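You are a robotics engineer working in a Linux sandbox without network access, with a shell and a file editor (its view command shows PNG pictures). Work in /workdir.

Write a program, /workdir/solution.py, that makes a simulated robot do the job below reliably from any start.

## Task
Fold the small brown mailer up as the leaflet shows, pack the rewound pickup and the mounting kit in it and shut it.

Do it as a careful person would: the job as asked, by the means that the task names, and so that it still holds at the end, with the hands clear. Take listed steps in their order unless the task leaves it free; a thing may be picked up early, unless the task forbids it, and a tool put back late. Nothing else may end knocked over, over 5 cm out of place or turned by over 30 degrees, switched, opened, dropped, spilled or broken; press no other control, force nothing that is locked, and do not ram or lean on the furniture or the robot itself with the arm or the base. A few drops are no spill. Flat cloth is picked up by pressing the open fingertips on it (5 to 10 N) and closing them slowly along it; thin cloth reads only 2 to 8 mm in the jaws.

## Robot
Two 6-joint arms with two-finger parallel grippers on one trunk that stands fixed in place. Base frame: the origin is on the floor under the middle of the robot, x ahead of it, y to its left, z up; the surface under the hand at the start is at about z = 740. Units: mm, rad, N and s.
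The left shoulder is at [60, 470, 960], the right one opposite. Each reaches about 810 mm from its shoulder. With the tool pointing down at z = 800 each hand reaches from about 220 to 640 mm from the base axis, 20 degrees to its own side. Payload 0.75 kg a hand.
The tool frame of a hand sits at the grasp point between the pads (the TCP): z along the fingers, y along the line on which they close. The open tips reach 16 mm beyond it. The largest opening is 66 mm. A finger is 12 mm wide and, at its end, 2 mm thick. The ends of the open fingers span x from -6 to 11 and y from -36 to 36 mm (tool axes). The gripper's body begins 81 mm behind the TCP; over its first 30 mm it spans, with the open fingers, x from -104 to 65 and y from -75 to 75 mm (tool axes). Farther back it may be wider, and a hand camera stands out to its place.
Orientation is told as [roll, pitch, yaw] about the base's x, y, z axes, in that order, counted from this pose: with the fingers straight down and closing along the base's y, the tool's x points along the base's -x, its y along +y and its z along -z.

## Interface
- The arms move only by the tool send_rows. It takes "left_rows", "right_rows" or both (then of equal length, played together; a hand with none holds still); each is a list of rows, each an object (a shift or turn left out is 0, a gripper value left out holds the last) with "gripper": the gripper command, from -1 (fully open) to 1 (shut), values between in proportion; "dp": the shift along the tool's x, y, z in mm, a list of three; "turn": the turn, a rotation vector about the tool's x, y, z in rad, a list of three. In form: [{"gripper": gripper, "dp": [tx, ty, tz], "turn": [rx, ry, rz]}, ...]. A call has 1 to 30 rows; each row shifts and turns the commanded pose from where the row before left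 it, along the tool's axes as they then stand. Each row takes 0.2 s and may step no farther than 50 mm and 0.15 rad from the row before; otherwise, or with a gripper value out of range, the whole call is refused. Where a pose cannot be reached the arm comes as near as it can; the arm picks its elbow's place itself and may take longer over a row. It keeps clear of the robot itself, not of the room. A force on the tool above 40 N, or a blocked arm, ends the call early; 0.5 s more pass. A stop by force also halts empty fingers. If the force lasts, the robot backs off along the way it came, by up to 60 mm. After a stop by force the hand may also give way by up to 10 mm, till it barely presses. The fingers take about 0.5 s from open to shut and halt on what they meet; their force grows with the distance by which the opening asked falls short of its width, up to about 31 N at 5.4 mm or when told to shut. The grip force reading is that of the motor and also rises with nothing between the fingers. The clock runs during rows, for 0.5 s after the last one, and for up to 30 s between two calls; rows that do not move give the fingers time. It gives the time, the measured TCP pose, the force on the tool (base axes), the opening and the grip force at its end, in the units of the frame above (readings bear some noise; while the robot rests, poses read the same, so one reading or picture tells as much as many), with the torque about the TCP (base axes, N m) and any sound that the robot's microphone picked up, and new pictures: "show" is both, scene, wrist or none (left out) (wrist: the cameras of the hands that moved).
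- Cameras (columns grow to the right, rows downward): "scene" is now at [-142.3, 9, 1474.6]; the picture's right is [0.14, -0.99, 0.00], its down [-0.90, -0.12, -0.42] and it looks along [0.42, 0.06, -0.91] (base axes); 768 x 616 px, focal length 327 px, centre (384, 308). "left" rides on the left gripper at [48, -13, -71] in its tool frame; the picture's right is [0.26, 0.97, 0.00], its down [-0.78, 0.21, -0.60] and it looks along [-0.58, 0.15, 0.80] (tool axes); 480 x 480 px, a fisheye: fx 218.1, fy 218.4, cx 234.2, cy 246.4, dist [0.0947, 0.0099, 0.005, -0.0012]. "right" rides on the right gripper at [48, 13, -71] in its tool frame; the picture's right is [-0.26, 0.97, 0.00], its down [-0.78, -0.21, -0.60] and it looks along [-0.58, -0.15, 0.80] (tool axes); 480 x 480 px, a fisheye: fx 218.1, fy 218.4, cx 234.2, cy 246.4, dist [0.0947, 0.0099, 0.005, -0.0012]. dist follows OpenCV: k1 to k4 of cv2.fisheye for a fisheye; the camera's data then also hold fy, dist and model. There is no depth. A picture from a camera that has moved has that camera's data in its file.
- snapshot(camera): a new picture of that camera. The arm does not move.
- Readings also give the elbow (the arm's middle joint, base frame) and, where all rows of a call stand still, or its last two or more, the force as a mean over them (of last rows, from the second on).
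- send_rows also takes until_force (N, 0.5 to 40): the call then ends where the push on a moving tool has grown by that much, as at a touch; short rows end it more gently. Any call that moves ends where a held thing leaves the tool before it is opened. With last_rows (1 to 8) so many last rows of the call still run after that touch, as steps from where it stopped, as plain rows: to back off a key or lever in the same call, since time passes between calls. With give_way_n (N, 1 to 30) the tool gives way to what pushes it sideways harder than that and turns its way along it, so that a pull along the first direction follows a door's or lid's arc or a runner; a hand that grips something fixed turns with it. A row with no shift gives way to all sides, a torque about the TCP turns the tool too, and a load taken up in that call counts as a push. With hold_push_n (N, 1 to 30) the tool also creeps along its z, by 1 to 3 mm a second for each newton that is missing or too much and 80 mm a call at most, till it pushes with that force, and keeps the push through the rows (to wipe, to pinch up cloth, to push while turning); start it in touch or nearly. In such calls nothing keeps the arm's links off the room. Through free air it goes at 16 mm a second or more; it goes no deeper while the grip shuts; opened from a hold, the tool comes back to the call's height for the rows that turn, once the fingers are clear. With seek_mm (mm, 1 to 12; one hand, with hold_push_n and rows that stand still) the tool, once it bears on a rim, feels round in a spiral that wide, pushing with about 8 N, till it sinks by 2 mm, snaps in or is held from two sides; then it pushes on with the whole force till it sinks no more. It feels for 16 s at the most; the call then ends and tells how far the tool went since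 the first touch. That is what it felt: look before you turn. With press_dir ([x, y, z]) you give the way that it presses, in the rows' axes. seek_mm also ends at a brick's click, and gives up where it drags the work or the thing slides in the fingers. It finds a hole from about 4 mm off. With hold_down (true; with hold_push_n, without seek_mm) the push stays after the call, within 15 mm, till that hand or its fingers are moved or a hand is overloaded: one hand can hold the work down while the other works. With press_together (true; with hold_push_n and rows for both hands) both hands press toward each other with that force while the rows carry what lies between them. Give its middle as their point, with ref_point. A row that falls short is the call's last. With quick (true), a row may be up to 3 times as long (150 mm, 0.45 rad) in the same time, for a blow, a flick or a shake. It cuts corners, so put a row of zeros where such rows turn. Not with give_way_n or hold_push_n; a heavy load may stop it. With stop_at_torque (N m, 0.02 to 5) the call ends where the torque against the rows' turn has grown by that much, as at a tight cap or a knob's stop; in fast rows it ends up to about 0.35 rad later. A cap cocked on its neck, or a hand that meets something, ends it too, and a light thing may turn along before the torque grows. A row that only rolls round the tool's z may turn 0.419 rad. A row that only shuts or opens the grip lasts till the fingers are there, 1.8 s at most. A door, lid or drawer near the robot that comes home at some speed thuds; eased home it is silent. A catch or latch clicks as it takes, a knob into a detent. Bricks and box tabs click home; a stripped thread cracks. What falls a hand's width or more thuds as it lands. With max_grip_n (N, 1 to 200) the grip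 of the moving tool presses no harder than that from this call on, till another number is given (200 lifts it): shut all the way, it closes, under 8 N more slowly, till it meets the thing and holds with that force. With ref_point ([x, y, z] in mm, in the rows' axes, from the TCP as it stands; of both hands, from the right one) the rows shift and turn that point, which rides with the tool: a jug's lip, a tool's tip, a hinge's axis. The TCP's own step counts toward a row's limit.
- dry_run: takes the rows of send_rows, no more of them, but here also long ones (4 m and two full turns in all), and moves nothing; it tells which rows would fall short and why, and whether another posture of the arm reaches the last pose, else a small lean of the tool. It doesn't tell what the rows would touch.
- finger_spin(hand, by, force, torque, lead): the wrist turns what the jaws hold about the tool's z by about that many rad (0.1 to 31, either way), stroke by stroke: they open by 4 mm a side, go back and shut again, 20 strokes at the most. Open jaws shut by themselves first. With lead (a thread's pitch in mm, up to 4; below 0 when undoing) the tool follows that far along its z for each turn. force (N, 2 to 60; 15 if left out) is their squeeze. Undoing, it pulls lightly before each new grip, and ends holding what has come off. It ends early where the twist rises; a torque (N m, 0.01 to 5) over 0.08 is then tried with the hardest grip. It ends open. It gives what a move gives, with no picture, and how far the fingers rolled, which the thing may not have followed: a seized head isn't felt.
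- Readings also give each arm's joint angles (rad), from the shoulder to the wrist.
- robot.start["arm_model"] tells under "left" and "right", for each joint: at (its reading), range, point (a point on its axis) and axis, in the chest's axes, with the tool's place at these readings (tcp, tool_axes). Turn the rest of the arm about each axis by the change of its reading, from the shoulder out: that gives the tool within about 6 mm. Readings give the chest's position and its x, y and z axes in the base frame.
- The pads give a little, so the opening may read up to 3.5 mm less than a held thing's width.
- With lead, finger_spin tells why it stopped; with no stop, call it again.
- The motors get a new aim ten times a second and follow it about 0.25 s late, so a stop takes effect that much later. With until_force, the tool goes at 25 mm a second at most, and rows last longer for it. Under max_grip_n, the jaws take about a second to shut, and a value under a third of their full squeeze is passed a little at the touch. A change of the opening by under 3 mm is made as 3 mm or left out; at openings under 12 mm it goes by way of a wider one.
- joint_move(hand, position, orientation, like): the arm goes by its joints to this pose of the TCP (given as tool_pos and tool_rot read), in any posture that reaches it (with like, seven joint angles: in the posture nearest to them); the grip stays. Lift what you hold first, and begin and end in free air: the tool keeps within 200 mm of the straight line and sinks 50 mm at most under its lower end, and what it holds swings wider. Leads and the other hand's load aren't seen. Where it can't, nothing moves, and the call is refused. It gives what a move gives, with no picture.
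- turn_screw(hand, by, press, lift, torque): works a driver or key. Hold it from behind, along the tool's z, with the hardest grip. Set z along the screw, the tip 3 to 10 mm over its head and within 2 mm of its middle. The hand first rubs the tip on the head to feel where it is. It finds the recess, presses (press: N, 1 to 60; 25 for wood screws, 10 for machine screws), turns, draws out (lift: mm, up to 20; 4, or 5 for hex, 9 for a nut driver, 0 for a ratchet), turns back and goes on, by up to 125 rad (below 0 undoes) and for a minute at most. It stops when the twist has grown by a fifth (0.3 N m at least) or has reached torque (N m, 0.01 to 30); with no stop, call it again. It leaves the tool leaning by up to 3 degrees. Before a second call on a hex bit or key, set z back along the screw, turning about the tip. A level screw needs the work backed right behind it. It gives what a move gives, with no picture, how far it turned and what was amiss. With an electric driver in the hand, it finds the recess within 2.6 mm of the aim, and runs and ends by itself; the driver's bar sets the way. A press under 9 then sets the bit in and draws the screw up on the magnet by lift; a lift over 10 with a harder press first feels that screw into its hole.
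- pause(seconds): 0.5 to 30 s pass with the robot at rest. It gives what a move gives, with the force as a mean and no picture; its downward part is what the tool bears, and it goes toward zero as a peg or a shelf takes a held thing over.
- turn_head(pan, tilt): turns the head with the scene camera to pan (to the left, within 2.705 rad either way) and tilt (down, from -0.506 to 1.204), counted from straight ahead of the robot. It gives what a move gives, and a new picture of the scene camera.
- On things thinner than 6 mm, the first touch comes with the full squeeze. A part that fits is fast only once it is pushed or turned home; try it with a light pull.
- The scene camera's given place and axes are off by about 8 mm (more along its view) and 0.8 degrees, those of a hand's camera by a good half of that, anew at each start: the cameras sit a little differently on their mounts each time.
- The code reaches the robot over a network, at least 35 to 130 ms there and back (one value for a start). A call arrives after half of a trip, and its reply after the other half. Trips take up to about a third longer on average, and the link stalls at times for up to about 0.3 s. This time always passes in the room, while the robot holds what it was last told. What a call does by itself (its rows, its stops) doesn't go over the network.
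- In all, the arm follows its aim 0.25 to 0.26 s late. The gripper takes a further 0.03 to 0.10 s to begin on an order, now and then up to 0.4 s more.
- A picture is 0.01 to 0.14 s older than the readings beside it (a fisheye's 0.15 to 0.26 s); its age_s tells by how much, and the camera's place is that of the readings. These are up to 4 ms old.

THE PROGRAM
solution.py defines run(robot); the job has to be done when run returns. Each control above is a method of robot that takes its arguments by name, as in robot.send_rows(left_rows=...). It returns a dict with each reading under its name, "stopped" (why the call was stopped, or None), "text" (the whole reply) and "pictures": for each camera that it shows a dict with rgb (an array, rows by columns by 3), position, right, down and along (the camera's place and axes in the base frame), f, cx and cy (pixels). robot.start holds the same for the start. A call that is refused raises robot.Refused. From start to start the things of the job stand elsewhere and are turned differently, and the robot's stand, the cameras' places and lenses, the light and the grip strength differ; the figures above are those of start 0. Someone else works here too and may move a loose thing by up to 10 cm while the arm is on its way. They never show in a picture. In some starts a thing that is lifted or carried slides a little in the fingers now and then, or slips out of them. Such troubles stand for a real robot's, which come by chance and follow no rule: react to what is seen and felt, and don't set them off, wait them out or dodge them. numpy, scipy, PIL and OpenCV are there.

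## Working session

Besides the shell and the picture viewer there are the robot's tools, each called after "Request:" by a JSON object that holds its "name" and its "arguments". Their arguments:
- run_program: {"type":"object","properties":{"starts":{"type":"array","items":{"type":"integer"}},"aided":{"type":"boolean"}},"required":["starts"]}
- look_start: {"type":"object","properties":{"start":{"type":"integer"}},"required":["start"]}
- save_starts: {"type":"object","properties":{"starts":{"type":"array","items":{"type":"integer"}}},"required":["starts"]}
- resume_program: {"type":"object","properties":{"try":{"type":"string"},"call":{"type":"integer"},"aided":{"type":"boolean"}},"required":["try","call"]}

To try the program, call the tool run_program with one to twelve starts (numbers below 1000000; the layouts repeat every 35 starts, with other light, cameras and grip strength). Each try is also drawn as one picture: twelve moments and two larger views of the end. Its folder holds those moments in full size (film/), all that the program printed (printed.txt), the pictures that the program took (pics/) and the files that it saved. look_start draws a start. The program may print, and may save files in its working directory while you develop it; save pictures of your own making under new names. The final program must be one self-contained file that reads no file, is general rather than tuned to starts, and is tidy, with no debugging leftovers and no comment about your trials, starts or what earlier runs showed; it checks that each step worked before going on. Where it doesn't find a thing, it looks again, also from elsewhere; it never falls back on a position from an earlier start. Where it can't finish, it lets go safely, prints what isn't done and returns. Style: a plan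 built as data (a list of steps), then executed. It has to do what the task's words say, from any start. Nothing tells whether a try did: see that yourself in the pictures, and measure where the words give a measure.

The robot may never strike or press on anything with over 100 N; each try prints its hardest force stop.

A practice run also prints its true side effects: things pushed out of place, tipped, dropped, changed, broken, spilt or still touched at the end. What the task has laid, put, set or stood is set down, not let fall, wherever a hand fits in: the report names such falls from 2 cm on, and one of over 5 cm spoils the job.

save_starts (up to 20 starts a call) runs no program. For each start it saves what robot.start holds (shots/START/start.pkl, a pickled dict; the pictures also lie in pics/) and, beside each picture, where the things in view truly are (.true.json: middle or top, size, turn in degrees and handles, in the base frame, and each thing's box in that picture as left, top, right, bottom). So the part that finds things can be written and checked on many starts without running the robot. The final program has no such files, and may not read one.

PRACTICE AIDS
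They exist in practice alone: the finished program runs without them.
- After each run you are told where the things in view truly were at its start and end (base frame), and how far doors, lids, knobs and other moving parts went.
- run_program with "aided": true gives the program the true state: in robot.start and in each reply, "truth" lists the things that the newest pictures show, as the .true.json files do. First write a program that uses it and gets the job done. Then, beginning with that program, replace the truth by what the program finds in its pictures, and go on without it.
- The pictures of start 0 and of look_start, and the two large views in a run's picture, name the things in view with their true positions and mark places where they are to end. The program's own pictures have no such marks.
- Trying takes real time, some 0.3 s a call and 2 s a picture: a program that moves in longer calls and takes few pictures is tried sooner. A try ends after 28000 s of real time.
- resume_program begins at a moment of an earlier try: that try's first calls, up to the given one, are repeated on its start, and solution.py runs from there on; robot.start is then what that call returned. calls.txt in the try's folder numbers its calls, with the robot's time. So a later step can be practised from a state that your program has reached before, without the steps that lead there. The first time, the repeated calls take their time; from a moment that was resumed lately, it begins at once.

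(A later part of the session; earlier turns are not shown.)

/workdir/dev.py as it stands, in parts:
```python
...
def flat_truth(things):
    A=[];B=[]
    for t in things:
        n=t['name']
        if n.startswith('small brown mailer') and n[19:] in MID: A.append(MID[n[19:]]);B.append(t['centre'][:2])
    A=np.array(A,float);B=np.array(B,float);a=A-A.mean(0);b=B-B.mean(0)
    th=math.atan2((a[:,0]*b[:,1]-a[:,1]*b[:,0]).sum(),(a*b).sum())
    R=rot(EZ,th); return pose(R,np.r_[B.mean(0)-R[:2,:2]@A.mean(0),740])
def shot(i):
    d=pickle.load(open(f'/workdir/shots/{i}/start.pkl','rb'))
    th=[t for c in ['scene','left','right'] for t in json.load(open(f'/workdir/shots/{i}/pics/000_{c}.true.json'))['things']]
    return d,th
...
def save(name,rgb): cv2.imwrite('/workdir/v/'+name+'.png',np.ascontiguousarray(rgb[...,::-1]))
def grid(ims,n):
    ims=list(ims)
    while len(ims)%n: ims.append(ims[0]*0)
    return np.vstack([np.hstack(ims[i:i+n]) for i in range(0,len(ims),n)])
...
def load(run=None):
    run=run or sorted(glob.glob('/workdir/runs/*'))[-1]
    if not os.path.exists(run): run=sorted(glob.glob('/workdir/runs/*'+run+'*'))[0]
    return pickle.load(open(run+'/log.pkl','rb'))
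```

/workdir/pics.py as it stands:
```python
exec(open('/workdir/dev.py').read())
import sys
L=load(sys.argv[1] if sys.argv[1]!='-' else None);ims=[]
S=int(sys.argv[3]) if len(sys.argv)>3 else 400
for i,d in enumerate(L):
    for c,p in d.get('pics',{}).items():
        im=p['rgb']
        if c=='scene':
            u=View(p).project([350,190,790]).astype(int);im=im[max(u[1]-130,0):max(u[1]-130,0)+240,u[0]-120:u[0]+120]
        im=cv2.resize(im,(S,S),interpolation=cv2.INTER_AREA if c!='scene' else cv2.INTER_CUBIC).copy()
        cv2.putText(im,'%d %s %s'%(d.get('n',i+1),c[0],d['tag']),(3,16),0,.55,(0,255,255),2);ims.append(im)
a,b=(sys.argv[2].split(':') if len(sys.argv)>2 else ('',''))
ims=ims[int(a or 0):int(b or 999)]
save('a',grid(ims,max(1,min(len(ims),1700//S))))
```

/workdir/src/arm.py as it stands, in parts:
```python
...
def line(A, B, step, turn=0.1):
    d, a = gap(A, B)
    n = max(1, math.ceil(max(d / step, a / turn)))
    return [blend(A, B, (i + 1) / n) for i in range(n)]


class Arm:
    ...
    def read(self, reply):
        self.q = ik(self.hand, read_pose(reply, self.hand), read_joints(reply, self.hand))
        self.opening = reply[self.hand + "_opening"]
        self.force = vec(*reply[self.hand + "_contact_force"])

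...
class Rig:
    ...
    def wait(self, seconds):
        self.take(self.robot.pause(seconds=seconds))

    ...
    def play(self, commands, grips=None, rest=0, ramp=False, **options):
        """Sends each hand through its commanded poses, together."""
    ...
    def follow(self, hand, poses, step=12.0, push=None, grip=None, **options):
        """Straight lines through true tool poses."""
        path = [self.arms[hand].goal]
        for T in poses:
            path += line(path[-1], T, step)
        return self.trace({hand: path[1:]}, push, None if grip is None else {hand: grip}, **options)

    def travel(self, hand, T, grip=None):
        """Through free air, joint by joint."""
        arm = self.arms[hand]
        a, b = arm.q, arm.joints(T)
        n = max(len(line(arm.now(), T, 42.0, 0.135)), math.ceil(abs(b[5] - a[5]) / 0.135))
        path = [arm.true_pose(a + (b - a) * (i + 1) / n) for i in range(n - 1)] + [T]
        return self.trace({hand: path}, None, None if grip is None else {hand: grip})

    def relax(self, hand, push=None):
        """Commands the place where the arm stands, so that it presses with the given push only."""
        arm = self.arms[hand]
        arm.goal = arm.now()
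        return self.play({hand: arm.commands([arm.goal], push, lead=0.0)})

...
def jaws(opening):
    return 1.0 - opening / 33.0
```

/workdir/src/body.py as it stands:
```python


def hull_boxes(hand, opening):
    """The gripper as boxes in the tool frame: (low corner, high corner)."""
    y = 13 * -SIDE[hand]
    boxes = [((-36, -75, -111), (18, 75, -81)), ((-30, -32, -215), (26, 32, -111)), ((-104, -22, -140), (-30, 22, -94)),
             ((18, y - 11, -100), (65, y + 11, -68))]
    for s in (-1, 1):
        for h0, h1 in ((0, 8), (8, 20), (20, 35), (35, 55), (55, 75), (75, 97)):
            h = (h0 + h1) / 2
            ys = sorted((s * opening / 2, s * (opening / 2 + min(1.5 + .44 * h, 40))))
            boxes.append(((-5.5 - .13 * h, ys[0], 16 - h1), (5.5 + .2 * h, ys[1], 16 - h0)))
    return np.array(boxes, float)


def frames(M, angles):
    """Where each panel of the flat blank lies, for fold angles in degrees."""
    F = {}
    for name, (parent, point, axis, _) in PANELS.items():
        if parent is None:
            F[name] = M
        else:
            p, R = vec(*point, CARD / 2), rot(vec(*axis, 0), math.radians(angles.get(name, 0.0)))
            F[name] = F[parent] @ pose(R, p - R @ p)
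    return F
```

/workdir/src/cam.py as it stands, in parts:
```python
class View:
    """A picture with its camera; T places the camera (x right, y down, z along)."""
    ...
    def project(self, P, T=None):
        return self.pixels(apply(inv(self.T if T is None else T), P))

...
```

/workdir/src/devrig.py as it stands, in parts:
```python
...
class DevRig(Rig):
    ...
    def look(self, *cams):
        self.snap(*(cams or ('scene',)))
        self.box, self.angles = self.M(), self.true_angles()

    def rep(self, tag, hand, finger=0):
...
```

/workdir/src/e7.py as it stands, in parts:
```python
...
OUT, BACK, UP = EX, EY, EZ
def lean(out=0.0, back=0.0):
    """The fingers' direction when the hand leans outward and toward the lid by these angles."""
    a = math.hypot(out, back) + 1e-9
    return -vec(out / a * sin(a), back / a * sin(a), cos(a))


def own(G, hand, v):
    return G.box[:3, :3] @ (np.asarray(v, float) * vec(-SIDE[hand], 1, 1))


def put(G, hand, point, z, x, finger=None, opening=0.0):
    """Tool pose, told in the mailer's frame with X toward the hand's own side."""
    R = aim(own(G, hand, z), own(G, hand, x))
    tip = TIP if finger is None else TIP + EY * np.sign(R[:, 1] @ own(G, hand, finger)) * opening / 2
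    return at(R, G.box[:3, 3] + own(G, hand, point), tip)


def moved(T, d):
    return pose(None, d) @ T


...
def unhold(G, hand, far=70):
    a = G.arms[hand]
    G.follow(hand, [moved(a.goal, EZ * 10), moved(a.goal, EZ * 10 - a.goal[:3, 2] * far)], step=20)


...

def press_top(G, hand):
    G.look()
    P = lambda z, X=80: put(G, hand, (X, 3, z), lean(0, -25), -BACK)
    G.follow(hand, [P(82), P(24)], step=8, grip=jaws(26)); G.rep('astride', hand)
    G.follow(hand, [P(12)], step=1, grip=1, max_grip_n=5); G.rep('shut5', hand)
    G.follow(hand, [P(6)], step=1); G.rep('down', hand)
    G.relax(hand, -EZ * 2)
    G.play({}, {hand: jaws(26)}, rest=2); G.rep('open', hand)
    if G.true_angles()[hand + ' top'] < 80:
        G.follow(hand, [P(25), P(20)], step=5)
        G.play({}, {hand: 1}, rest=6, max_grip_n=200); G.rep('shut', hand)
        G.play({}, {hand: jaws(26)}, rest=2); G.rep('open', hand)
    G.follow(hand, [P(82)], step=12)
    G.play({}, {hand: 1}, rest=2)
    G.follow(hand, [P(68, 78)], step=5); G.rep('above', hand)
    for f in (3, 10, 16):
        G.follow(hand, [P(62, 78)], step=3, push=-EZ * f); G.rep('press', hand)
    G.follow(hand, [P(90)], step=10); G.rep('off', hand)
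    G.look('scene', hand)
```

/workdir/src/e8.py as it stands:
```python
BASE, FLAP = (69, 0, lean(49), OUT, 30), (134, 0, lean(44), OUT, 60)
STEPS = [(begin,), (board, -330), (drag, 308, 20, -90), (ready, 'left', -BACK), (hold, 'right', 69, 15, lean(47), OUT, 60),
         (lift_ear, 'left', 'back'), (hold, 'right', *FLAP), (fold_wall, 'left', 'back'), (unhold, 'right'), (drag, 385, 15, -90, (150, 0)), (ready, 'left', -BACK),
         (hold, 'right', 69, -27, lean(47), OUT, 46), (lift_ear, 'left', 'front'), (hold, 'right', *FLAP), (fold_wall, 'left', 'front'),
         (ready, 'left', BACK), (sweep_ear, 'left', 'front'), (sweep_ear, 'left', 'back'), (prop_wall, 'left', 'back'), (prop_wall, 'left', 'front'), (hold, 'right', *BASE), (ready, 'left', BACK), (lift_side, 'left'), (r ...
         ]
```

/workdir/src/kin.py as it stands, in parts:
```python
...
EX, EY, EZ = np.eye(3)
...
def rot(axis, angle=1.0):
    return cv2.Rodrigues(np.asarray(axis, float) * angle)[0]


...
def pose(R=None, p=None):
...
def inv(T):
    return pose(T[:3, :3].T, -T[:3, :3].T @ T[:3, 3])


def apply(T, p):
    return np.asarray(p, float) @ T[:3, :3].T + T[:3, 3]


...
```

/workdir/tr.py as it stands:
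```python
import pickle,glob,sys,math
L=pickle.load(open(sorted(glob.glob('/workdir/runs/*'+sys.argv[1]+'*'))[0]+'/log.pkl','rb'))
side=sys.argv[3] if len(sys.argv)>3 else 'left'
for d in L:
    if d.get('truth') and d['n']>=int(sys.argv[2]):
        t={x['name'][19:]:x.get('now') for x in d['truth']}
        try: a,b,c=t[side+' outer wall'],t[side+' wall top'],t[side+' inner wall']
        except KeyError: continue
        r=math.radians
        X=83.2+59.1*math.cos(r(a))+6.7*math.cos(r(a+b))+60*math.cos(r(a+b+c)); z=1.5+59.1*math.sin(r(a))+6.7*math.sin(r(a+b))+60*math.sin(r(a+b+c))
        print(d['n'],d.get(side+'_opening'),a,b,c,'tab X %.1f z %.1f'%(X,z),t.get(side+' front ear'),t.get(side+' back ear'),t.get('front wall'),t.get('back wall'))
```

```bash
cd /workdir && cat flatfit.py | head -70; cat an2.py | head -70
```

```text
exec(open('/workdir/dev.py').read())
from scipy.ndimage import map_coordinates, gaussian_filter
def outline_samples(step=5):
    S=4;im=np.zeros((500*S,500*S),np.uint8)
    for n,(_,_,_,o) in PANELS.items(): cv2.fillPoly(im,[np.int32((np.array(o)+[250,200])*S)],1)
    im=cv2.morphologyEx(im,cv2.MORPH_CLOSE,np.ones((13,13)))
    P=[];N=[]
    for n,(_,_,_,o) in PANELS.items():
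        o=np.array(o,float)
        for a,b in zip(o,np.roll(o,-1,0)):
            l=np.linalg.norm(b-a);t=(b-a)/l;nn=vec(t[1],-t[0]);k=max(1,int(l/step))
            for u in (np.arange(k)+.5)/k:
                p=a+u*(b-a);q=np.int32((p+nn*1.5+[250,200])*S)
                if not im[q[1],q[0]]: P.append(p);N.append(nn)
    return np.c_[P,np.zeros(len(P))],np.c_[N,np.zeros(len(P))]
OP,ON=outline_samples()
def feat(rgb):
    f=gaussian_filter(rgb.astype(np.float32),(0.8,0.8,0))
    R,G,B=f[...,0],f[...,1],f[...,2]
    hue=(G-B)/np.maximum(R-B,12)
    ok=(R>55)&(R-B>25)
    return hue,np.log(G+8),cv2.erode(ok.astype(np.uint8),np.ones((3,3))).astype(np.float32)
def fit(v,C,sched=(28,20,14,9,6,4,3,3)):
    """C: camera in mailer frame"""
    hue,lg,ok=feat(v.rgb);C0=C.copy()
    for w in sched:
        P=OP.copy();P[:,2]=np.where(((C[:3,3]-P)*ON).sum(1)>0,0.0,3.0)*0+3
        uv=v.project(P,C);t=v.project(P+np.cross(EZ,ON),C)-uv;n=np.c_[-t[:,1],t[:,0]];n/=np.linalg.norm(n,axis=1)[:,None]
        n*=np.sign(((v.project(P+ON,C)-uv)*n).sum(1))[:,None]
        s=np.arange(-w-4,w+4.1,.5);tt=np.c_[-n[:,1],n[:,0]]
        def samp(im): return np.mean([map_coordinates(im,np.moveaxis((uv[:,None]+k*tt[:,None]+s[None,:,None]*n[:,None])[...,::-1],-1,0),order=1) for k in(-1.5,0,1.5)],0)
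        H,Lg,O=samp(hue),samp(lg),samp(ok)
        k=2 if w<8 else 5
        d=lambda A,k:A[:,8-k:A.shape[1]-8-k]-A[:,8+k:A.shape[1]-8+k]
        resp=np.clip(d(H,k),-.1,.12)*6+np.clip(d(Lg,k),-.3,.4)*(1.5 if w<8 else .5)
        resp*=(d(H,7)>0.03)*(O[:,:-16]>.9)*(O[:,16:]>.9)
        i=resp.argmax(1);sc=resp.max(1);off=s[8:-8][i]
        good=(sc>.18)&(np.abs(off)<w)
        if good.sum()<15: return None,0,0
        J=np.stack([((v.project(P,C@pose(rot(e[3:]),e[:3]))-uv)*n).sum(1) for e in np.diag([1,1,1,.01,.01,.01])*.1],1)*10
        x=np.zeros(6)
        for it in range(8):
            r=off-J@x;W=good/(1+(r/max(w/(1+it),.7))**2)**2
            x=np.linalg.solve(J.T@(J*W[:,None])+np.eye(6)*.02,J.T@(W*off))
        C=C@pose(rot(x[3:]*.01),x[:3])
    inl=good&(np.abs(r)<1.2)
    cov=np.linalg.inv(J[inl].T@J[inl]+np.eye(6)*1e-4)
    return C,inl.sum(),np.sqrt(np.diag(cov)).max()
def fit_multi(v,C,Ttool):
    best=(None,0,0)
    rng=np.random.default_rng(0)
    for k in range(8):
        D=Ttool@pose(rot(rng.normal(size=3)*.04*(k>0)),rng.normal(size=3)*4*(k>0))@inv(Ttool)
        r=fit(v,D@C)
        if r[1]>best[1]: best=r
    return best
if __name__=='__main__':
    out={};acc=[]
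    for run in ('004_start7','004_start15','004_start42'):
        L=pickle.load(open(f'runs/{run}/log.pkl','rb'));M=flat_truth(L[0]['truth']);out[run]=[]
        for d in L:
            for c,p in d['pics'].items():
                if c=='scene':continue
                v=View(p);Tt=inv(M)@read_pose(d,c)
                C,n,sd=fit_multi(v,inv(M)@v.T,Tt)
                if C is None: continue
                out[run].append(dict(hand=c,C=M@C,n=n,sd=sd,read=read_pose(d,c),cam=v.T,pic=p,M=M,opening=d[c+'_opening']))
    pickle.dump(out,open('fits.pkl','wb'))
    for run,o in out.items():
        if run!='004_start15': continue
exec(open('/workdir/dev.py').read())
from scipy.optimize import least_squares
out=pickle.load(open('fits.pkl','rb'))
def grav(h,q):
    T,ax,pt=chain(h,q)
    ms=[(0.8,(pt[1]+pt[2])/2,1),(0.9,(pt[2]+pt[3])/2,2),(0.9,pt[3]+T[:3,2]*90,4)]
    return np.array([sum(m*9.81e-3*np.dot(ax[j],np.cross(p-pt[j],-EZ)) for m,p,k in ms if k>=j) for j in range(6)])
for run,o in out.items():
  for h in SIDE:
    F=[f for f in o if f['hand']==h and f['n']>90 and f['sd']<1.3]
    for f in F: f['q']=ik(h,f['read']);f['g']=grav(h,f['q']);f['X']=inv(f['read'])@f['cam']
    X=F[1]['X']
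    def res(x,mode):
        r=[]
        for f in F:
            q=f['q']+x[:6]*.01+(f['g']*x[12:18]*.01 if mode>0 else 0)
            C=fk(h,q)@X@pose(rot(x[9:12]*.01),x[6:9])
            A,B=C@inv(X),f['C']@inv(X)
            r.append(np.r_[B[:3,3]-A[:3,3]-(x[18:21] if mode>1 else 0),np.degrees(rotvec(B[:3,:3]@A[:3,:3].T))*2.5])
        return np.array(r)
    for mode in (0,1,2):
        s=least_squares(lambda x:np.r_[res(x,mode).ravel(),x[:6]/4,x[6:9]/4,x[9:12]/1,x[12:18]/2,x[18:]/5],np.zeros(21),loss='soft_l1')
        r=res(s.x,mode);x=s.x
        print(run[4:],h,len(F),mode,'off',x[:6],'cam',x[6:12],'g',x[[13,14,15,16]],x[18:],'\n      res',r.std(0)/[1,1,1,2.5,2.5,2.5])
  print(np.std([(inv(f['read'])@f['cam'])[:3,3] for f in F],0),X[:3,3])
acc=0;W=0
for run,o in out.items():
    for f in o:
        if f['n']<110: continue
        v=View(f['pic']);im=rectify(v,f['M'],f['C'],s=5,xr=(-220,220),yr=(-120,270)).astype(np.float32)
        Xg,Yg=np.meshgrid(np.arange(-220,220,.2),np.arange(270,-120,-.2));c=apply(inv(f['M']),f['C'][:3,3])
        d2=(Xg-c[0])**2+(Yg-c[1])**2+c[2]**2
        w=(im[...,0]>90)*(c[2]/d2**1.5*1e4)**2
        acc=acc+im*w[...,None];W=W+w
acc=acc+acc[:,::-1];W=W+W[:,::-1]
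im=np.uint8(np.clip((acc/(W[...,None]+1e-9)-[100,60,20])*2,0,255))
for n,(_,_,_,o) in PANELS.items():
    for p in o: cv2.circle(im,(int((p[0]+220)*5),int((270-p[1])*5)),2,(0,0,255),-1)
save('a',im[:,1050:])
```

```bash
cd /workdir && python3 - <<'E'
exec(open('/workdir/dev.py').read())
out=pickle.load(open('fits.pkl','rb'))
ims=[]
for xr in ((64,94),(134,164),(190,220)):
  acc=0;W=0
  for run,o in out.items():
    for f in o:
        if f['n']<110: continue
        v=View(f['pic'])
        for s in (-1,1):
            Xg,Yg=np.meshgrid(np.arange(xr[0],xr[1],1/16),np.arange(20,-20,-1/16))
            P=np.stack([s*Xg,Yg,Xg*0+3],-1)
            uv=v.project(apply(f['M'],P),f['C']).astype(np.float32)
            im=cv2.remap(v.rgb,uv[...,0],uv[...,1],cv2.INTER_CUBIC).astype(np.float32)
            c=apply(inv(f['M']),f['C'][:3,3]); d2=(s*np.mean(xr)-c[0])**2+c[1]**2+c[2]**2
            if np.median(im[...,0])<90 or im[...,0].min()<25: continue
            w=(c[2]/d2**1.5*1e4)**4
            acc=acc+im*w;W=W+w
  im=np.uint8(np.clip((acc/W-[60,40,10])*1.6,0,255))
  for x in range(xr[0],xr[1],2):
      cv2.line(im,((x-xr[0])*16,0),((x-xr[0])*16,12),(0,0,255),1); cv2.putText(im,str(x),((x-xr[0])*16-10,26),0,.35,(0,0,255),1)
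  ims.append(im)
  prof=(acc/W)[280:360,:,1].mean(0)
  print(xr,' '.join('%.1f:%.0f'%(xr[0]+i/16,prof[i]) for i in range(96,340,8)))
save('a',grid(ims,3))
# truth pivots
acc={}
for i in range(35):
    d,th=shot(i);M=flat_truth(th)
    for t in th:
        if 'pivot' in t and 'mailer' in t['name']:
            n=t['name'][19:].replace('left ','').replace('right ','')
            acc.setdefault(n,[]).append(np.r_[np.abs(apply(inv(M),t['pivot'])),np.abs(apply(inv(M),t['centre']))])
for n,a in acc.items(): print(n,len(a),np.mean(a,0))
E
```

```text
(64, 94) 70.0:140 70.5:140 71.0:137 71.5:131 72.0:132 72.5:129 73.0:115 73.5:98 74.0:93 74.5:90 75.0:88 75.5:102 76.0:118 76.5:118 77.0:118 77.5:122 78.0:127 78.5:134 79.0:135 79.5:127 80.0:126 80.5:127 81.0:126 81.5:126 82.0:126 82.5:126 83.0:127 83.5:128 84.0:129 84.5:130 85.0:131
(134, 164) 140.0:111 140.5:112 141.0:112 141.5:113 142.0:114 142.5:115 143.0:116 143.5:117 144.0:117 144.5:117 145.0:116 145.5:115 146.0:114 146.5:113 147.0:113 147.5:113 148.0:113 148.5:114 149.0:115 149.5:116 150.0:117 150.5:118 151.0:119 151.5:121 152.0:122 152.5:123 153.0:124 153.5:125 154.0:126 154.5:127 155.0:127
(190, 220) 196.0:144 196.5:144 197.0:144 197.5:144 198.0:145 198.5:146 199.0:147 199.5:147 200.0:147 200.5:148 201.0:149 201.5:149 202.0:150 202.5:149 203.0:150 203.5:150 204.0:148 204.5:143 205.0:131 205.5:110 206.0:98 206.5:110 207.0:118 207.5:111 208.0:103 208.5:103 209.0:104 209.5:105 210.0:106 210.5:108 211.0:110
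back ear 183 [ 79.87  81.83   1.   102.38  79.53   1.  ]
back wall 99 [ 0.25 51.56  1.    0.21 81.12  1.  ]
outer wall 189 [ 83.28   0.23   1.   113.     0.22   1.  ]
lid wing 102 [ 71.98 158.83   1.    93.38 160.7    1.  ]
wall top 162 [142.3    0.24   1.   145.8    0.2    1.  ]
lid 60 [  0.27 110.43   1.     0.2  160.44   1.  ]
inner wall 138 [149.04   0.26   1.   177.75   0.21   1.  ]
front ear 156 [ 79.89  81.81   1.   102.43  79.56   1.  ]
front wall 81 [ 0.33 51.44  1.    0.21 80.73  1.  ]
tuck flap 18 [  0.23 210.05   1.     0.25 235.96   1.  ]
```

View /workdir/v/a.png

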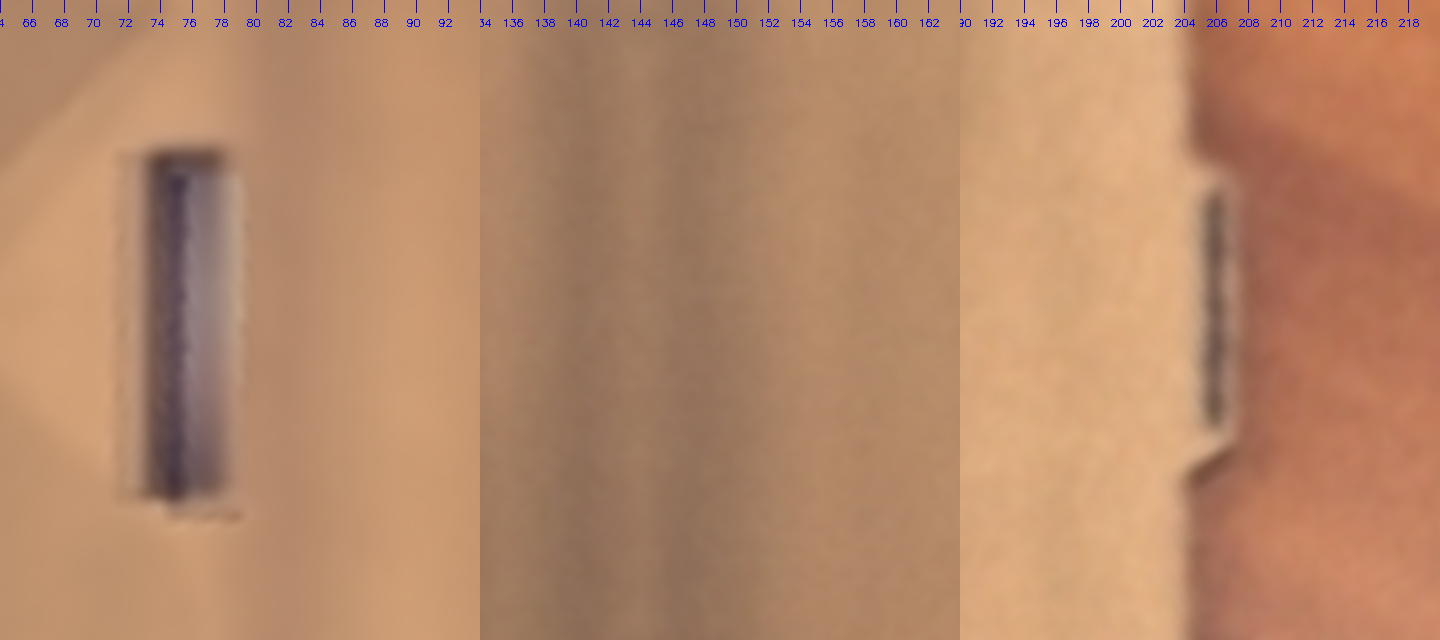

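```bash
cd /workdir && python3 - <<'E'
s=open('src/e7.py').read()
a=s.index('def press_top')
s=s[:a]+'''def press_top(G, hand):
    G.look()
    P = lambda z, X=80: put(G, hand, (X, 3, z), lean(0, -25), -BACK)
    G.follow(hand, [P(82), P(18)], step=8, grip=jaws(26)); G.rep('astride', hand)
    for f in (6, 9, 12, 15, 18, 22, 26, 200):
        G.play({}, {hand: 1}, rest=5, max_grip_n=f); G.rep('shut%d' % f, hand)
    G.follow(hand, [P(18)], step=3, push=-EZ * 15); G.rep('down', hand)
    G.relax(hand, -EZ * 2)
    G.play({}, {hand: jaws(26)}, rest=2); G.rep('open', hand)
    G.follow(hand, [P(95)], step=12)
    Q = lambda X, z: put(G, hand, (X, 0, z), lean(0, -8), -OUT)
    G.travel(hand, Q(110, 95), grip=-1)
    G.follow(hand, [Q(110, 12)], step=12)
    G.wait(.5)
    G.look('scene', hand, 'right')


'''
open('src/e7.py','w').write(s)
E
./mk kin.py cam.py model.py body.py arm.py devrig.py e7.py e8.py && ./dry | grep press_top; ./mk -r 040 184 kin.py cam.py model.py body.py arm.py devrig.py e7.py e8.py
```

```text
-- 24 press_top   press_top:856 l:lw/-4 0 l:lw/-5 0
```

```bash
cd /workdir && sed -i 's/G.travel(hand, Q(110, 95), grip=-1)/G.travel(hand, Q(110, 95), grip=1)/; s/Q = lambda X, z: put(G, hand, (X, 0, z), lean(0, -8), -OUT)/Q = lambda X, z: put(G, hand, (X, -8, z), lean(0, -20), -OUT)/' src/e7.py; ./mk kin.py cam.py model.py body.py arm.py devrig.py e7.py e8.py && ./dry | grep press_top; ./mk -r 040 184 kin.py cam.py model.py body.py arm.py devrig.py e7.py e8.py
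```

```text
(no output)
```

Request:
{"name": "resume_program", "arguments": {"try": "040_start7", "call": 184, "aided": true}}

```text
start 7: the program ran to its end; ended at 383 s after 20 calls; force stops 0; side effects: parcel goods was pushed out of place; pickup mailer is still touched; pickup mailer left side is still touched; picture: runs/044_start7/film.png
truly, at the start (base frame, mm): small brown mailer middle [302.0, 68.0, 741.0], turned -88.0 degrees; rewound pickup middle [410.0, -174.0, 756.0], turned 130.0 degrees; small brown mailer inside top [306.0, 68.0, 743.0], turned -88.0 degrees; mounting kit middle [347.0, -226.0, 756.0], turned 130.0 degrees; small brown mailer back wall middle [383.0, 71.0, 741.0], turned to -0.0 degrees (shut 90.0, open 0.0); small brown mailer left back ear middle [378.0, 173.0, 741.0], turned to 0.0 degrees (shut 90.0, open 0.0); small brown mailer left outer wall middle [298.0, 181.0, 741.0], turned to -0.0 degrees (shut 90.0, open 0.0); small brown mailer front wall middle [222.0, 65.0, 741.0], turned to 0.0 degrees (shut 90.0, open 0.0); small brown mailer left wall top middle [297.0, 214.0, 741.0], turned to -0.0 degrees (shut 90.0, open 0.0); small brown mailer left front ear middle [219.0, 168.0, 741.0], turned to -0.0 degrees (shut 90.0, open 0.0); small brown mailer lid middle [463.0, 74.0, 741.0], turned to -0.0 degrees (shut 90.0, open 0.0); small brown mailer right back ear middle [385.0, -31.0, 741.0], turned to 0.0 degrees (shut 90.0, open 0.0); small brown mailer left lid wing middle [459.0, 167.0, 741.0], turned to 0.0 degrees (shut 90.0, open 0.0); small brown mailer left inner wall middle [296.0, 246.0, 741.0], turned to -0.0 degrees (shut 90.0, open 0.0); small brown mailer right outer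 wall middle [306.0, -45.0, 741.0], turned to -0.0 degrees (shut 90.0, open 0.0); small brown mailer right front ear middle [226.0, -37.0, 741.0], turned to -0.0 degrees (shut 90.0, open 0.0)
truly, at the end (base frame, mm): small brown mailer middle [386.0, 8.0, 741.0], turned -91.0 degrees; rewound pickup middle [412.0, -306.0, 756.0], turned 126.0 degrees; small brown mailer inside top [390.0, 8.0, 743.0], turned -91.0 degrees; mounting kit middle [346.0, -354.0, 756.0], turned 126.0 degrees; small brown mailer left outer wall middle [387.0, 93.0, 771.0], turned to 85.9 degrees (shut 90.0, open 0.0); small brown mailer left front ear middle [355.0, 89.0, 772.0], turned to 88.7 degrees (shut 90.0, open 0.0); small brown mailer right outer wall middle [384.0, -105.0, 742.0], turned to 0.0 degrees (shut 90.0, open 0.0); small brown mailer left wall top middle [387.0, 93.0, 803.0], turned to 48.2 degrees (shut 90.0, open 0.0); small brown mailer left back ear middle [418.0, 88.0, 771.0], turned to 88.8 degrees (shut 90.0, open 0.0); small brown mailer right back ear middle [443.0, -95.0, 769.0], turned to -12.5 degrees (shut 90.0, open 0.0); small brown mailer right front ear middle [324.0, -93.0, 769.0], turned to -12.9 degrees (shut 90.0, open 0.0); small brown mailer left inner wall middle [386.0, 63.0, 796.0], turned to 64.5 degrees (shut 90.0, open 0.0); small brown mailer right wall top middle [383.0, -138.0, 742.0], turned to 0.6 degrees (shut 90.0, open 0.0); small brown mailer back wall middle [440.0, 7.0, 771.0], turned to 85.0 degrees (shut 90.0, open 0.0); small brown mailer front wall middle [331.0, 9.0, 770.0], turned to 83.6 degrees (shut 90.0, open 0.0); small brown mailer right inner wall middle [382.0, -170.0, 742.0], turned to 0.1 degrees (shut 90.0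, open 0.0)
truly, parts that move: small brown mailer back wall turns from 90 (shut) to 0 (open) degrees: -0 at the start, -0 to 85 on the way, 85 at the end; small brown mailer left back ear turns from 90 (shut) to 0 (open) degrees: 0 at the start, 0 to 89.5 on the way, 88.8 at the end; small brown mailer left outer wall turns from 90 (shut) to 0 (open) degrees: -0 at the start, -0 to 89.9 on the way, 85.9 at the end; small brown mailer front wall turns from 90 (shut) to 0 (open) degrees: 0 at the start, 0 to 83.7 on the way, 83.6 at the end; small brown mailer left wall top turns from 90 (shut) to 0 (open) degrees: -0 at the start, -0 to 70.8 on the way, 48.2 at the end; small brown mailer left front ear turns from 90 (shut) to 0 (open) degrees: -0 at the start, -0 to 89.5 on the way, 88.7 at the end; small brown mailer lid turns from 90 (shut) to 0 (open) degrees: -0 at the start, -0 to -0 on the way, -0 at the end; small brown mailer right back ear turns from 90 (shut) to 0 (open) degrees: 0 at the start, -12.5 to 0 on the way, -12.5 at the end
```

```bash
cd /workdir && ./o 220; python3 tr.py 044 185; python3 pics.py 044 -2: 800
```

```text
-- 24 press_top ['left'] from call 184 t 353.3
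186 astride l at -82 3 17 err -2 0 -1 F 2 2 5 op 26/0 | back=85 front=84 lbe=90 lfe=90 li=109 lo=90 lt=70 rbe=-12 rfe=-13 | 386 7 -91  
187 shut6   l at -80 3 16 err 0 -0 -2 F -1 -2 3 op 9/13 |  | 386 8 -91  lo/+0 lt/+3 li/-4
188 shut9   l at -80 3 16 err 0 -0 -2 F -1 -1 3 op 9/13 |  | 386 8 -91  lo/+0 lt/+3 li/-4
189 shut12  l at -80 3 16 err 0 -0 -2 F -1 -1 2 op 9/13 |  | 386 8 -91  lo/+0 lt/+3 li/-4
190 shut15  l at -80 3 16 err -0 -0 -2 F 2 2 2 op 8/22 |  | 386 8 -91  lo/+0 lt/+3 li/-4
191 shut18  l at -80 3 16 err -0 -0 -2 F 2 1 4 op 8/22 |  | 386 8 -91  lo/+0 lt/+3 li/-4
192 shut22  l at -80 3 16 err -0 -0 -2 F 3 3 4 op 8/22 |  | 386 8 -91  lo/+0 lt/+3 li/-4
193 shut26  l at -80 3 16 err 0 -0 -2 F 7 4 5 op 8/24 |  | 386 8 -91  lo/+0 lt/+3 li/-4
194 shut200 l at -80 3 16 err 0 -0 -2 F 6 3 4 op 8/24 |  | 386 8 -91  lo/+0 lt/+3 li/-4
195 down    l at -80 3 16 err -0 -1 -2 F -5 -0 5 op 8/23 |  | 386 8 -91  lo/+0 lt/+3 li/-4
197 open    l at -80 3 16 err -0 -0 -0 F 6 4 -1 op 26/0 |  | 386 8 -91  
185 None 89.8 69.5 108.9 tab X 75.3 z 3.0 89.5 89.5 83.7 85.0
186 25.6 89.8 69.5 108.8 tab X 75.1 z 3.0 89.5 89.5 83.6 85.0
187 8.6 89.9 70.5 109.6 tab X 77.0 z 2.8 89.5 89.5 83.6 85.0
188 8.6 89.9 70.6 109.5 tab X 77.0 z 2.8 89.5 89.5 83.6 85.0
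189 8.6 89.9 70.6 109.5 tab X 77.0 z 2.8 89.5 89.5 83.6 85.0
190 8.3 89.9 70.6 109.5 tab X 77.0 z 2.8 89.5 89.5 83.6 85.0
191 8.3 89.9 70.7 109.4 tab X 77.0 z 2.8 89.5 89.5 83.6 85.0
192 8.3 89.9 70.7 109.4 tab X 77.0 z 2.8 89.5 89.5 83.6 85.0
193 8.3 89.9 70.8 109.4 tab X 77.1 z 2.8 89.5 89.5 83.6 85.0
194 8.3 89.9 70.8 109.4 tab X 77.1 z 2.8 89.5 89.5 83.6 85.0
195 8.3 89.9 70.8 109.3 tab X 77.0 z 2.8 89.5 89.5 83.6 85.0
196 8.3 89.9 70.8 109.3 tab X 77.0 z 2.8 89.5 89.5 83.6 85.0
197 26.3 89.8 69.5 109.1 tab X 75.5 z 3.0 89.5 89.5 83.6 85.0
198 26.3 89.8 69.5 109.0 tab X 75.4 z 3.0 89.5 89.5 83.6 85.0
199 0.0 89.8 69.5 109.0 tab X 75.4 z 3.0 89.5 89.5 83.6 85.0
200 0.0 89.8 69.5 108.9 tab X 75.3 z 3.0 89.5 89.5 83.6 85.0
201 0.0 85.9 48.2 64.5 tab X 25.9 z 46.1 88.7 88.8 83.6 85.0
202 None 85.9 48.2 64.5 tab X 25.9 z 46.1 88.7 88.8 83.6 85.0
203 None 85.9 48.2 64.5 tab X 25.9 z 46.1 88.7 88.8 83.6 85.0
204 None 85.9 48.2 64.5 tab X 25.9 z 46.1 88.7 88.8 83.6 85.0
```

View /workdir/v/a.png

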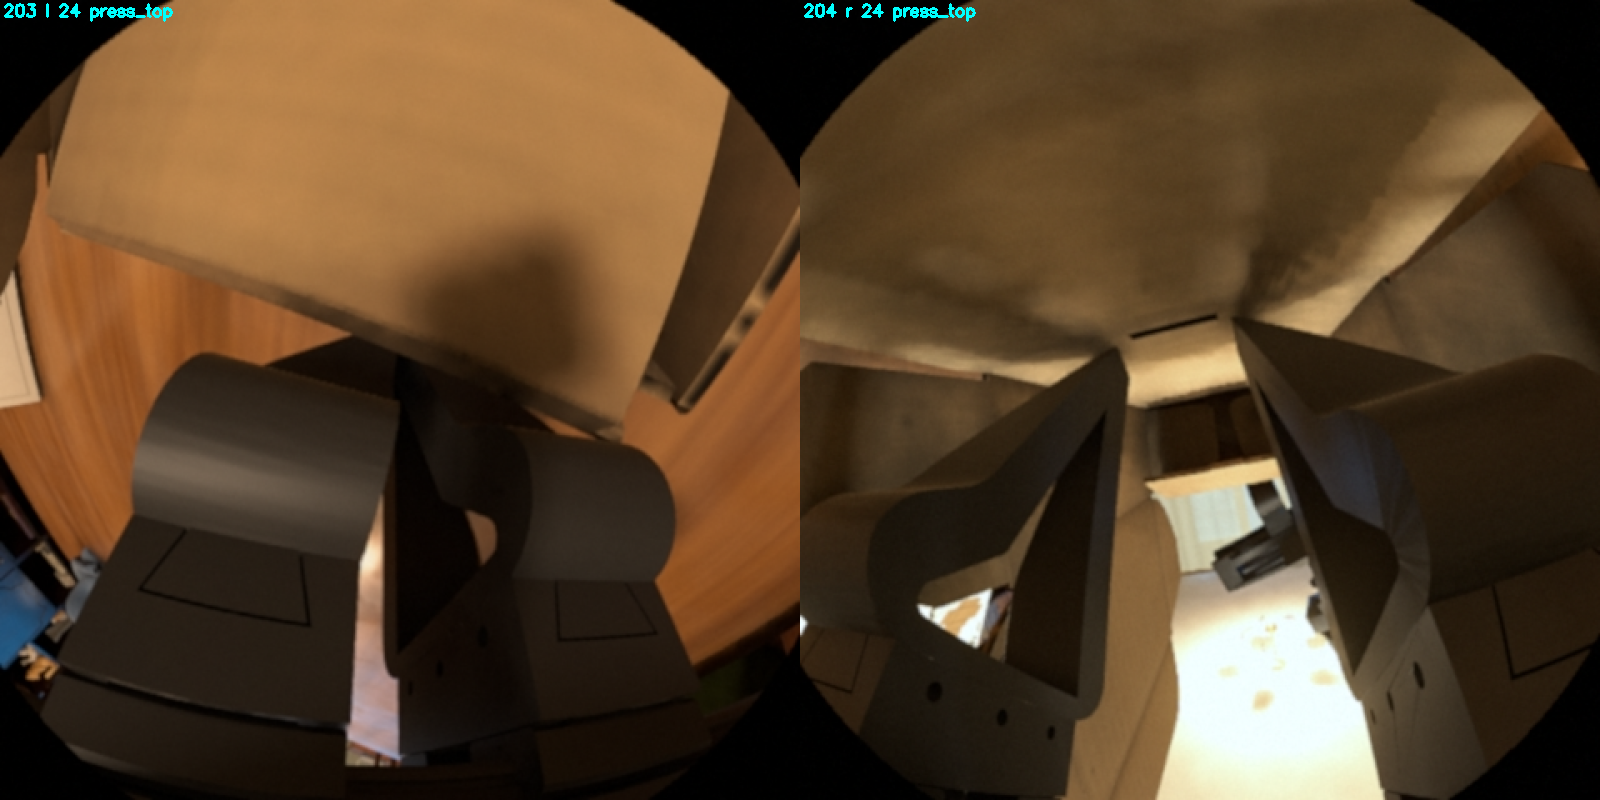

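```bash
cd /workdir && python3 - <<'E'
s=open('src/e7.py').read()
a=s.index('def press_top')
s=s[:a]+'''def press_top(G, hand):
    G.look('scene', 'right')
    unhold(G, 'right', 120)
    Q = lambda X, z: put(G, hand, (X, -12, z), lean(-38, -15), -OUT)
    G.follow(hand, [moved(G.arms[hand].goal, EZ * 50)])
    G.travel(hand, Q(40, 130), grip=jaws(30))
    G.follow(hand, [Q(40, 70), Q(60, 20)], step=12)
    G.wait(.5)
    G.look('scene', hand)
    G.rep('view', hand)


'''
open('src/e7.py','w').write(s)
E
./mk kin.py cam.py model.py body.py arm.py devrig.py e7.py e8.py && ./dry 24| grep -A1 -E "press_top|view"
```

```text
-- 24 press_top   unhold:709 r:rw/rail 0
-- 24 press_top   press_top:849 l:JOINT1 1.3 l:REACH 0.2 l:JOINT4 2.2
-- 24 press_top   press_top:850 l:REACH 0.26 l:JOINT1 1.2 l:JOINT4 2.1 l:front/+4 0
      view l q [-1.1   1.23  0.62  0.56  1.84 -2.84] tip [-60. -12.  20.]
```

```bash
cd /workdir && python3 - <<'E'
s=open('src/e7.py').read()
a=s.index('def press_top')
s=s[:a]+'''def press_top(G, hand):
    G.look('scene', 'right')
    G.follow(hand, [moved(G.arms[hand].goal, own(G, hand, (150, 0, 60)))], step=25)
    hand = 'right'
    unhold(G, 'right', 120)
    Q = lambda X, z: put(G, hand, (X, 0, z), lean(38, -22), OUT)
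    G.travel(hand, Q(-30, 110), grip=jaws(40))
    G.follow(hand, [Q(-62, 40)], step=12)
    G.wait(.5)
    G.look('scene', hand)
    G.rep('view', hand)


'''
open('src/e7.py','w').write(s)
E
./mk kin.py cam.py model.py body.py arm.py devrig.py e7.py e8.py && ./dry 24| grep -A1 -E "press_top|view"; ./mk -r 040 184 kin.py cam.py model.py body.py arm.py devrig.py e7.py e8.py
```

```text
-- 24 press_top   unhold:709 r:rw/rail 0
-- 24 press_top   press_top:851 r:WRIST 0.12 r:front/+4 0
      view r q [ 1.02  0.79  1.48  0.2   0.12 -0.89] tip [-62.   0.  40.]
```

```bash
cd /workdir && sed -i 's/lean(38, -22), OUT)/lean(46, -12), OUT)/; s/G.travel(hand, Q(-30, 110), grip=jaws(40))/G.travel(hand, Q(-20, 110), grip=jaws(20))/; s/\[Q(-62, 40)\]/[Q(-62, 36)]/' src/e7.py; ./mk kin.py cam.py model.py body.py arm.py devrig.py e7.py e8.py && ./dry 24| grep -A1 -E "press_top|view"
```

```text
-- 24 press_top   unhold:709 r:rw/rail 0
-- 24 press_top   press_top:850 r:tuck/rail 0
-- 24 press_top   press_top:851 r:tuck/rail 0 r:lid/rail 0 r:front/+5 0
      view r q [ 0.93  0.82  1.48  1.41  0.3  -2.04] tip [-62.  -0.  36.]
```

```bash
cd /workdir && sed -i 's/lean(46, -12), OUT)/lean(47, -21), OUT)/; s/\[Q(-62, 36)\]/[Q(-62, 46)]/' src/e7.py; ./mk kin.py cam.py model.py body.py arm.py devrig.py e7.py e8.py && ./dry 24| grep -A1 -E "press_top|view"; ./mk -r 040 184 kin.py cam.py model.py body.py arm.py devrig.py e7.py e8.py
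```

```text
-- 24 press_top   unhold:709 r:rw/rail 0
-- 24 press_top   press_top:850 r:WRIST 0.19
-- 24 press_top   press_top:851 r:WRIST 0.18 r:front/+4 0
      view r q [ 0.98  0.78  1.56  2.22  0.18 -2.96] tip [-62.  -0.  46.]
```

```bash
cd /workdir && python3 - <<'E'
s=open('src/e7.py').read()
a=s.index('def press_top')
s=s[:a]+'''def press_top(G, hand):
    G.look('scene', 'right')
    G.follow(hand, [moved(G.arms[hand].goal, own(G, hand, (150, 0, 60)))], step=25)
    hand = 'right'
    Q = lambda X, Y, z: put(G, hand, (X, Y, z), lean(49), OUT)
    G.follow(hand, [Q(69, 0, 20), Q(69, -21, 36), Q(-62, -21, 36)], step=12, grip=jaws(8))
    G.wait(.5)
    G.look('scene', hand)
    G.rep('view', hand)


'''
open('src/e7.py','w').write(s)
E
./mk kin.py cam.py model.py body.py arm.py devrig.py e7.py e8.py && ./dry 24| grep -A1 -E "press_top|view"; ./mk -r 040 184 kin.py cam.py model.py body.py arm.py devrig.py e7.py e8.py
```

```text
-- 24 press_top   press_top:849 r:rw/rail 0 r:rfe/+4 0 r:front/+4 0 r:lid/rail 0
      view r q [ 0.89  0.84  1.45  1.37  0.52 -1.83] tip [-62. -21.  36.]
```

Request:
{"name": "resume_program", "arguments": {"try": "040_start7", "call": 184, "aided": true}}

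```text
start 7: the program ran to its end; ended at 361 s after 7 calls; force stops 0; side effects: parcel goods was pushed out of place; picture: runs/045_start7/film.png
truly, at the start (base frame, mm): small brown mailer middle [302.0, 68.0, 741.0], turned -88.0 degrees; rewound pickup middle [410.0, -174.0, 756.0], turned 130.0 degrees; small brown mailer inside top [306.0, 68.0, 743.0], turned -88.0 degrees; mounting kit middle [347.0, -226.0, 756.0], turned 130.0 degrees; small brown mailer back wall middle [383.0, 71.0, 741.0], turned to -0.0 degrees (shut 90.0, open 0.0); small brown mailer left back ear middle [378.0, 173.0, 741.0], turned to 0.0 degrees (shut 90.0, open 0.0); small brown mailer left outer wall middle [298.0, 181.0, 741.0], turned to -0.0 degrees (shut 90.0, open 0.0); small brown mailer front wall middle [222.0, 65.0, 741.0], turned to 0.0 degrees (shut 90.0, open 0.0); small brown mailer left wall top middle [297.0, 214.0, 741.0], turned to -0.0 degrees (shut 90.0, open 0.0); small brown mailer left front ear middle [219.0, 168.0, 741.0], turned to -0.0 degrees (shut 90.0, open 0.0); small brown mailer lid middle [463.0, 74.0, 741.0], turned to -0.0 degrees (shut 90.0, open 0.0); small brown mailer right back ear middle [385.0, -31.0, 741.0], turned to 0.0 degrees (shut 90.0, open 0.0); small brown mailer left lid wing middle [459.0, 167.0, 741.0], turned to 0.0 degrees (shut 90.0, open 0.0); small brown mailer left inner wall middle [296.0, 246.0, 741.0], turned to -0.0 degrees (shut 90.0, open 0.0); small brown mailer right outer wall middle [306.0, -45.0, 741.0], turned to -0.0 degrees (shut 90.0, open 0.0); small brown mailer right front ear middle [226.0, -37.0, 741.0], turned to -0.0 degrees (shut 90.0, open 0.0)
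truly, at the end (base frame, mm): small brown mailer middle [385.0, 5.0, 741.0], turned -92.0 degrees; rewound pickup middle [412.0, -306.0, 756.0], turned 126.0 degrees; small brown mailer inside top [389.0, 5.0, 743.0], turned -92.0 degrees; mounting kit middle [346.0, -354.0, 756.0], turned 126.0 degrees; small brown mailer left front ear middle [355.0, 89.0, 772.0], turned to 81.2 degrees (shut 90.0, open 0.0); small brown mailer left inner wall middle [387.0, 97.0, 804.0], turned to 62.4 degrees (shut 90.0, open 0.0); small brown mailer left outer wall middle [388.0, 107.0, 765.0], turned to 51.2 degrees (shut 90.0, open 0.0); small brown mailer left back ear middle [419.0, 86.0, 772.0], turned to 83.7 degrees (shut 90.0, open 0.0); small brown mailer front wall middle [330.0, 7.0, 770.0], turned to 83.6 degrees (shut 90.0, open 0.0); small brown mailer left wall top middle [388.0, 125.0, 791.0], turned to 47.5 degrees (shut 90.0, open 0.0); small brown mailer back wall middle [439.0, 3.0, 771.0], turned to 84.6 degrees (shut 90.0, open 0.0); small brown mailer left lid wing middle [448.0, 96.0, 850.0], turned to 1.4 degrees (shut 90.0, open 0.0); small brown mailer lid middle [446.0, 3.0, 850.0], turned to 0.6 degrees (shut 90.0, open 0.0); small brown mailer right front ear middle [322.0, -95.0, 769.0], turned to -12.9 degrees (shut 90.0, open 0.0); small brown mailer right outer wall middle [381.0, -108.0, 742.0], turned to 0.0 degrees (shut 90.0, open 0.0); small brown mailer tuck flap middle [452.0, 3.0, 925.0], turned to -0.0 degrees (shut 90.0, open 0.0)
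truly, parts that move: small brown mailer back wall turns from 90 (shut) to 0 (open) degrees: -0 at the start, -0 to 85 on the way, 84.6 at the end; small brown mailer left back ear turns from 90 (shut) to 0 (open) degrees: 0 at the start, 0 to 89.5 on the way, 83.7 at the end; small brown mailer left outer wall turns from 90 (shut) to 0 (open) degrees: -0 at the start, -0 to 89.8 on the way, 51.2 at the end; small brown mailer front wall turns from 90 (shut) to 0 (open) degrees: 0 at the start, 0 to 83.7 on the way, 83.6 at the end; small brown mailer left wall top turns from 90 (shut) to 0 (open) degrees: -0 at the start, -0 to 69.5 on the way, 47.5 at the end; small brown mailer left front ear turns from 90 (shut) to 0 (open) degrees: -0 at the start, -0 to 89.5 on the way, 81.2 at the end; small brown mailer lid turns from 90 (shut) to 0 (open) degrees: -0 at the start, -0 to 1.3 on the way, 0.6 at the end; small brown mailer right back ear turns from 90 (shut) to 0 (open) degrees: 0 at the start, -12.5 to 0 on the way, -12.5 at the end
```

```bash
cd /workdir && ./o 220; python3 tr.py 045 185; python3 - <<'E'
exec(open('/workdir/dev.py').read())
ims=[]
for d in load():
    if 'right' in d.get('pics',{}):
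        v=View(d['pics']['right']);m=[t for t in d['truth'] if t['name']=='small brown mailer'][0]
        M=pose(rot(EZ,math.radians(m['yaw'])),m['centre'][:2]+[740]);u=v.project(apply(M,(-75,0,15))).astype(int)
        im=cv2.copyMakeBorder(v.rgb,100,100,100,100,0)[u[1]:u[1]+200,u[0]:u[0]+200]
        ims.append(cv2.resize(np.clip((im/im.max())**.55*255,0,255).astype(np.uint8),(800,800),interpolation=cv2.INTER_CUBIC))
save('a',grid(ims,2))
E
```

```text
-- 24 press_top ['left'] from call 184 t 353.3
191 view    r at -64 -21 35 err -0 -1 -1 F 13 -8 5 op 7/0 | back=85 front=84 lbe=84 lfe=81 li=62 lo=51 lt=48 rbe=-12 rfe=-13 | 385 5 -92  
185 None 89.8 69.5 108.9 tab X 75.3 z 3.0 89.5 89.5 83.7 85.0
186 None 89.8 69.5 108.9 tab X 75.3 z 3.0 89.5 89.5 83.7 85.0
188 33.5 51.2 47.5 62.4 tab X 62.5 z 73.6 81.2 83.7 83.6 84.6
189 33.5 51.2 47.5 62.4 tab X 62.5 z 73.6 81.2 83.7 83.6 84.6
190 None 51.2 47.5 62.4 tab X 62.5 z 73.6 81.2 83.7 83.6 84.6
191 None 51.2 47.5 62.4 tab X 62.5 z 73.6 81.2 83.7 83.6 84.6
```

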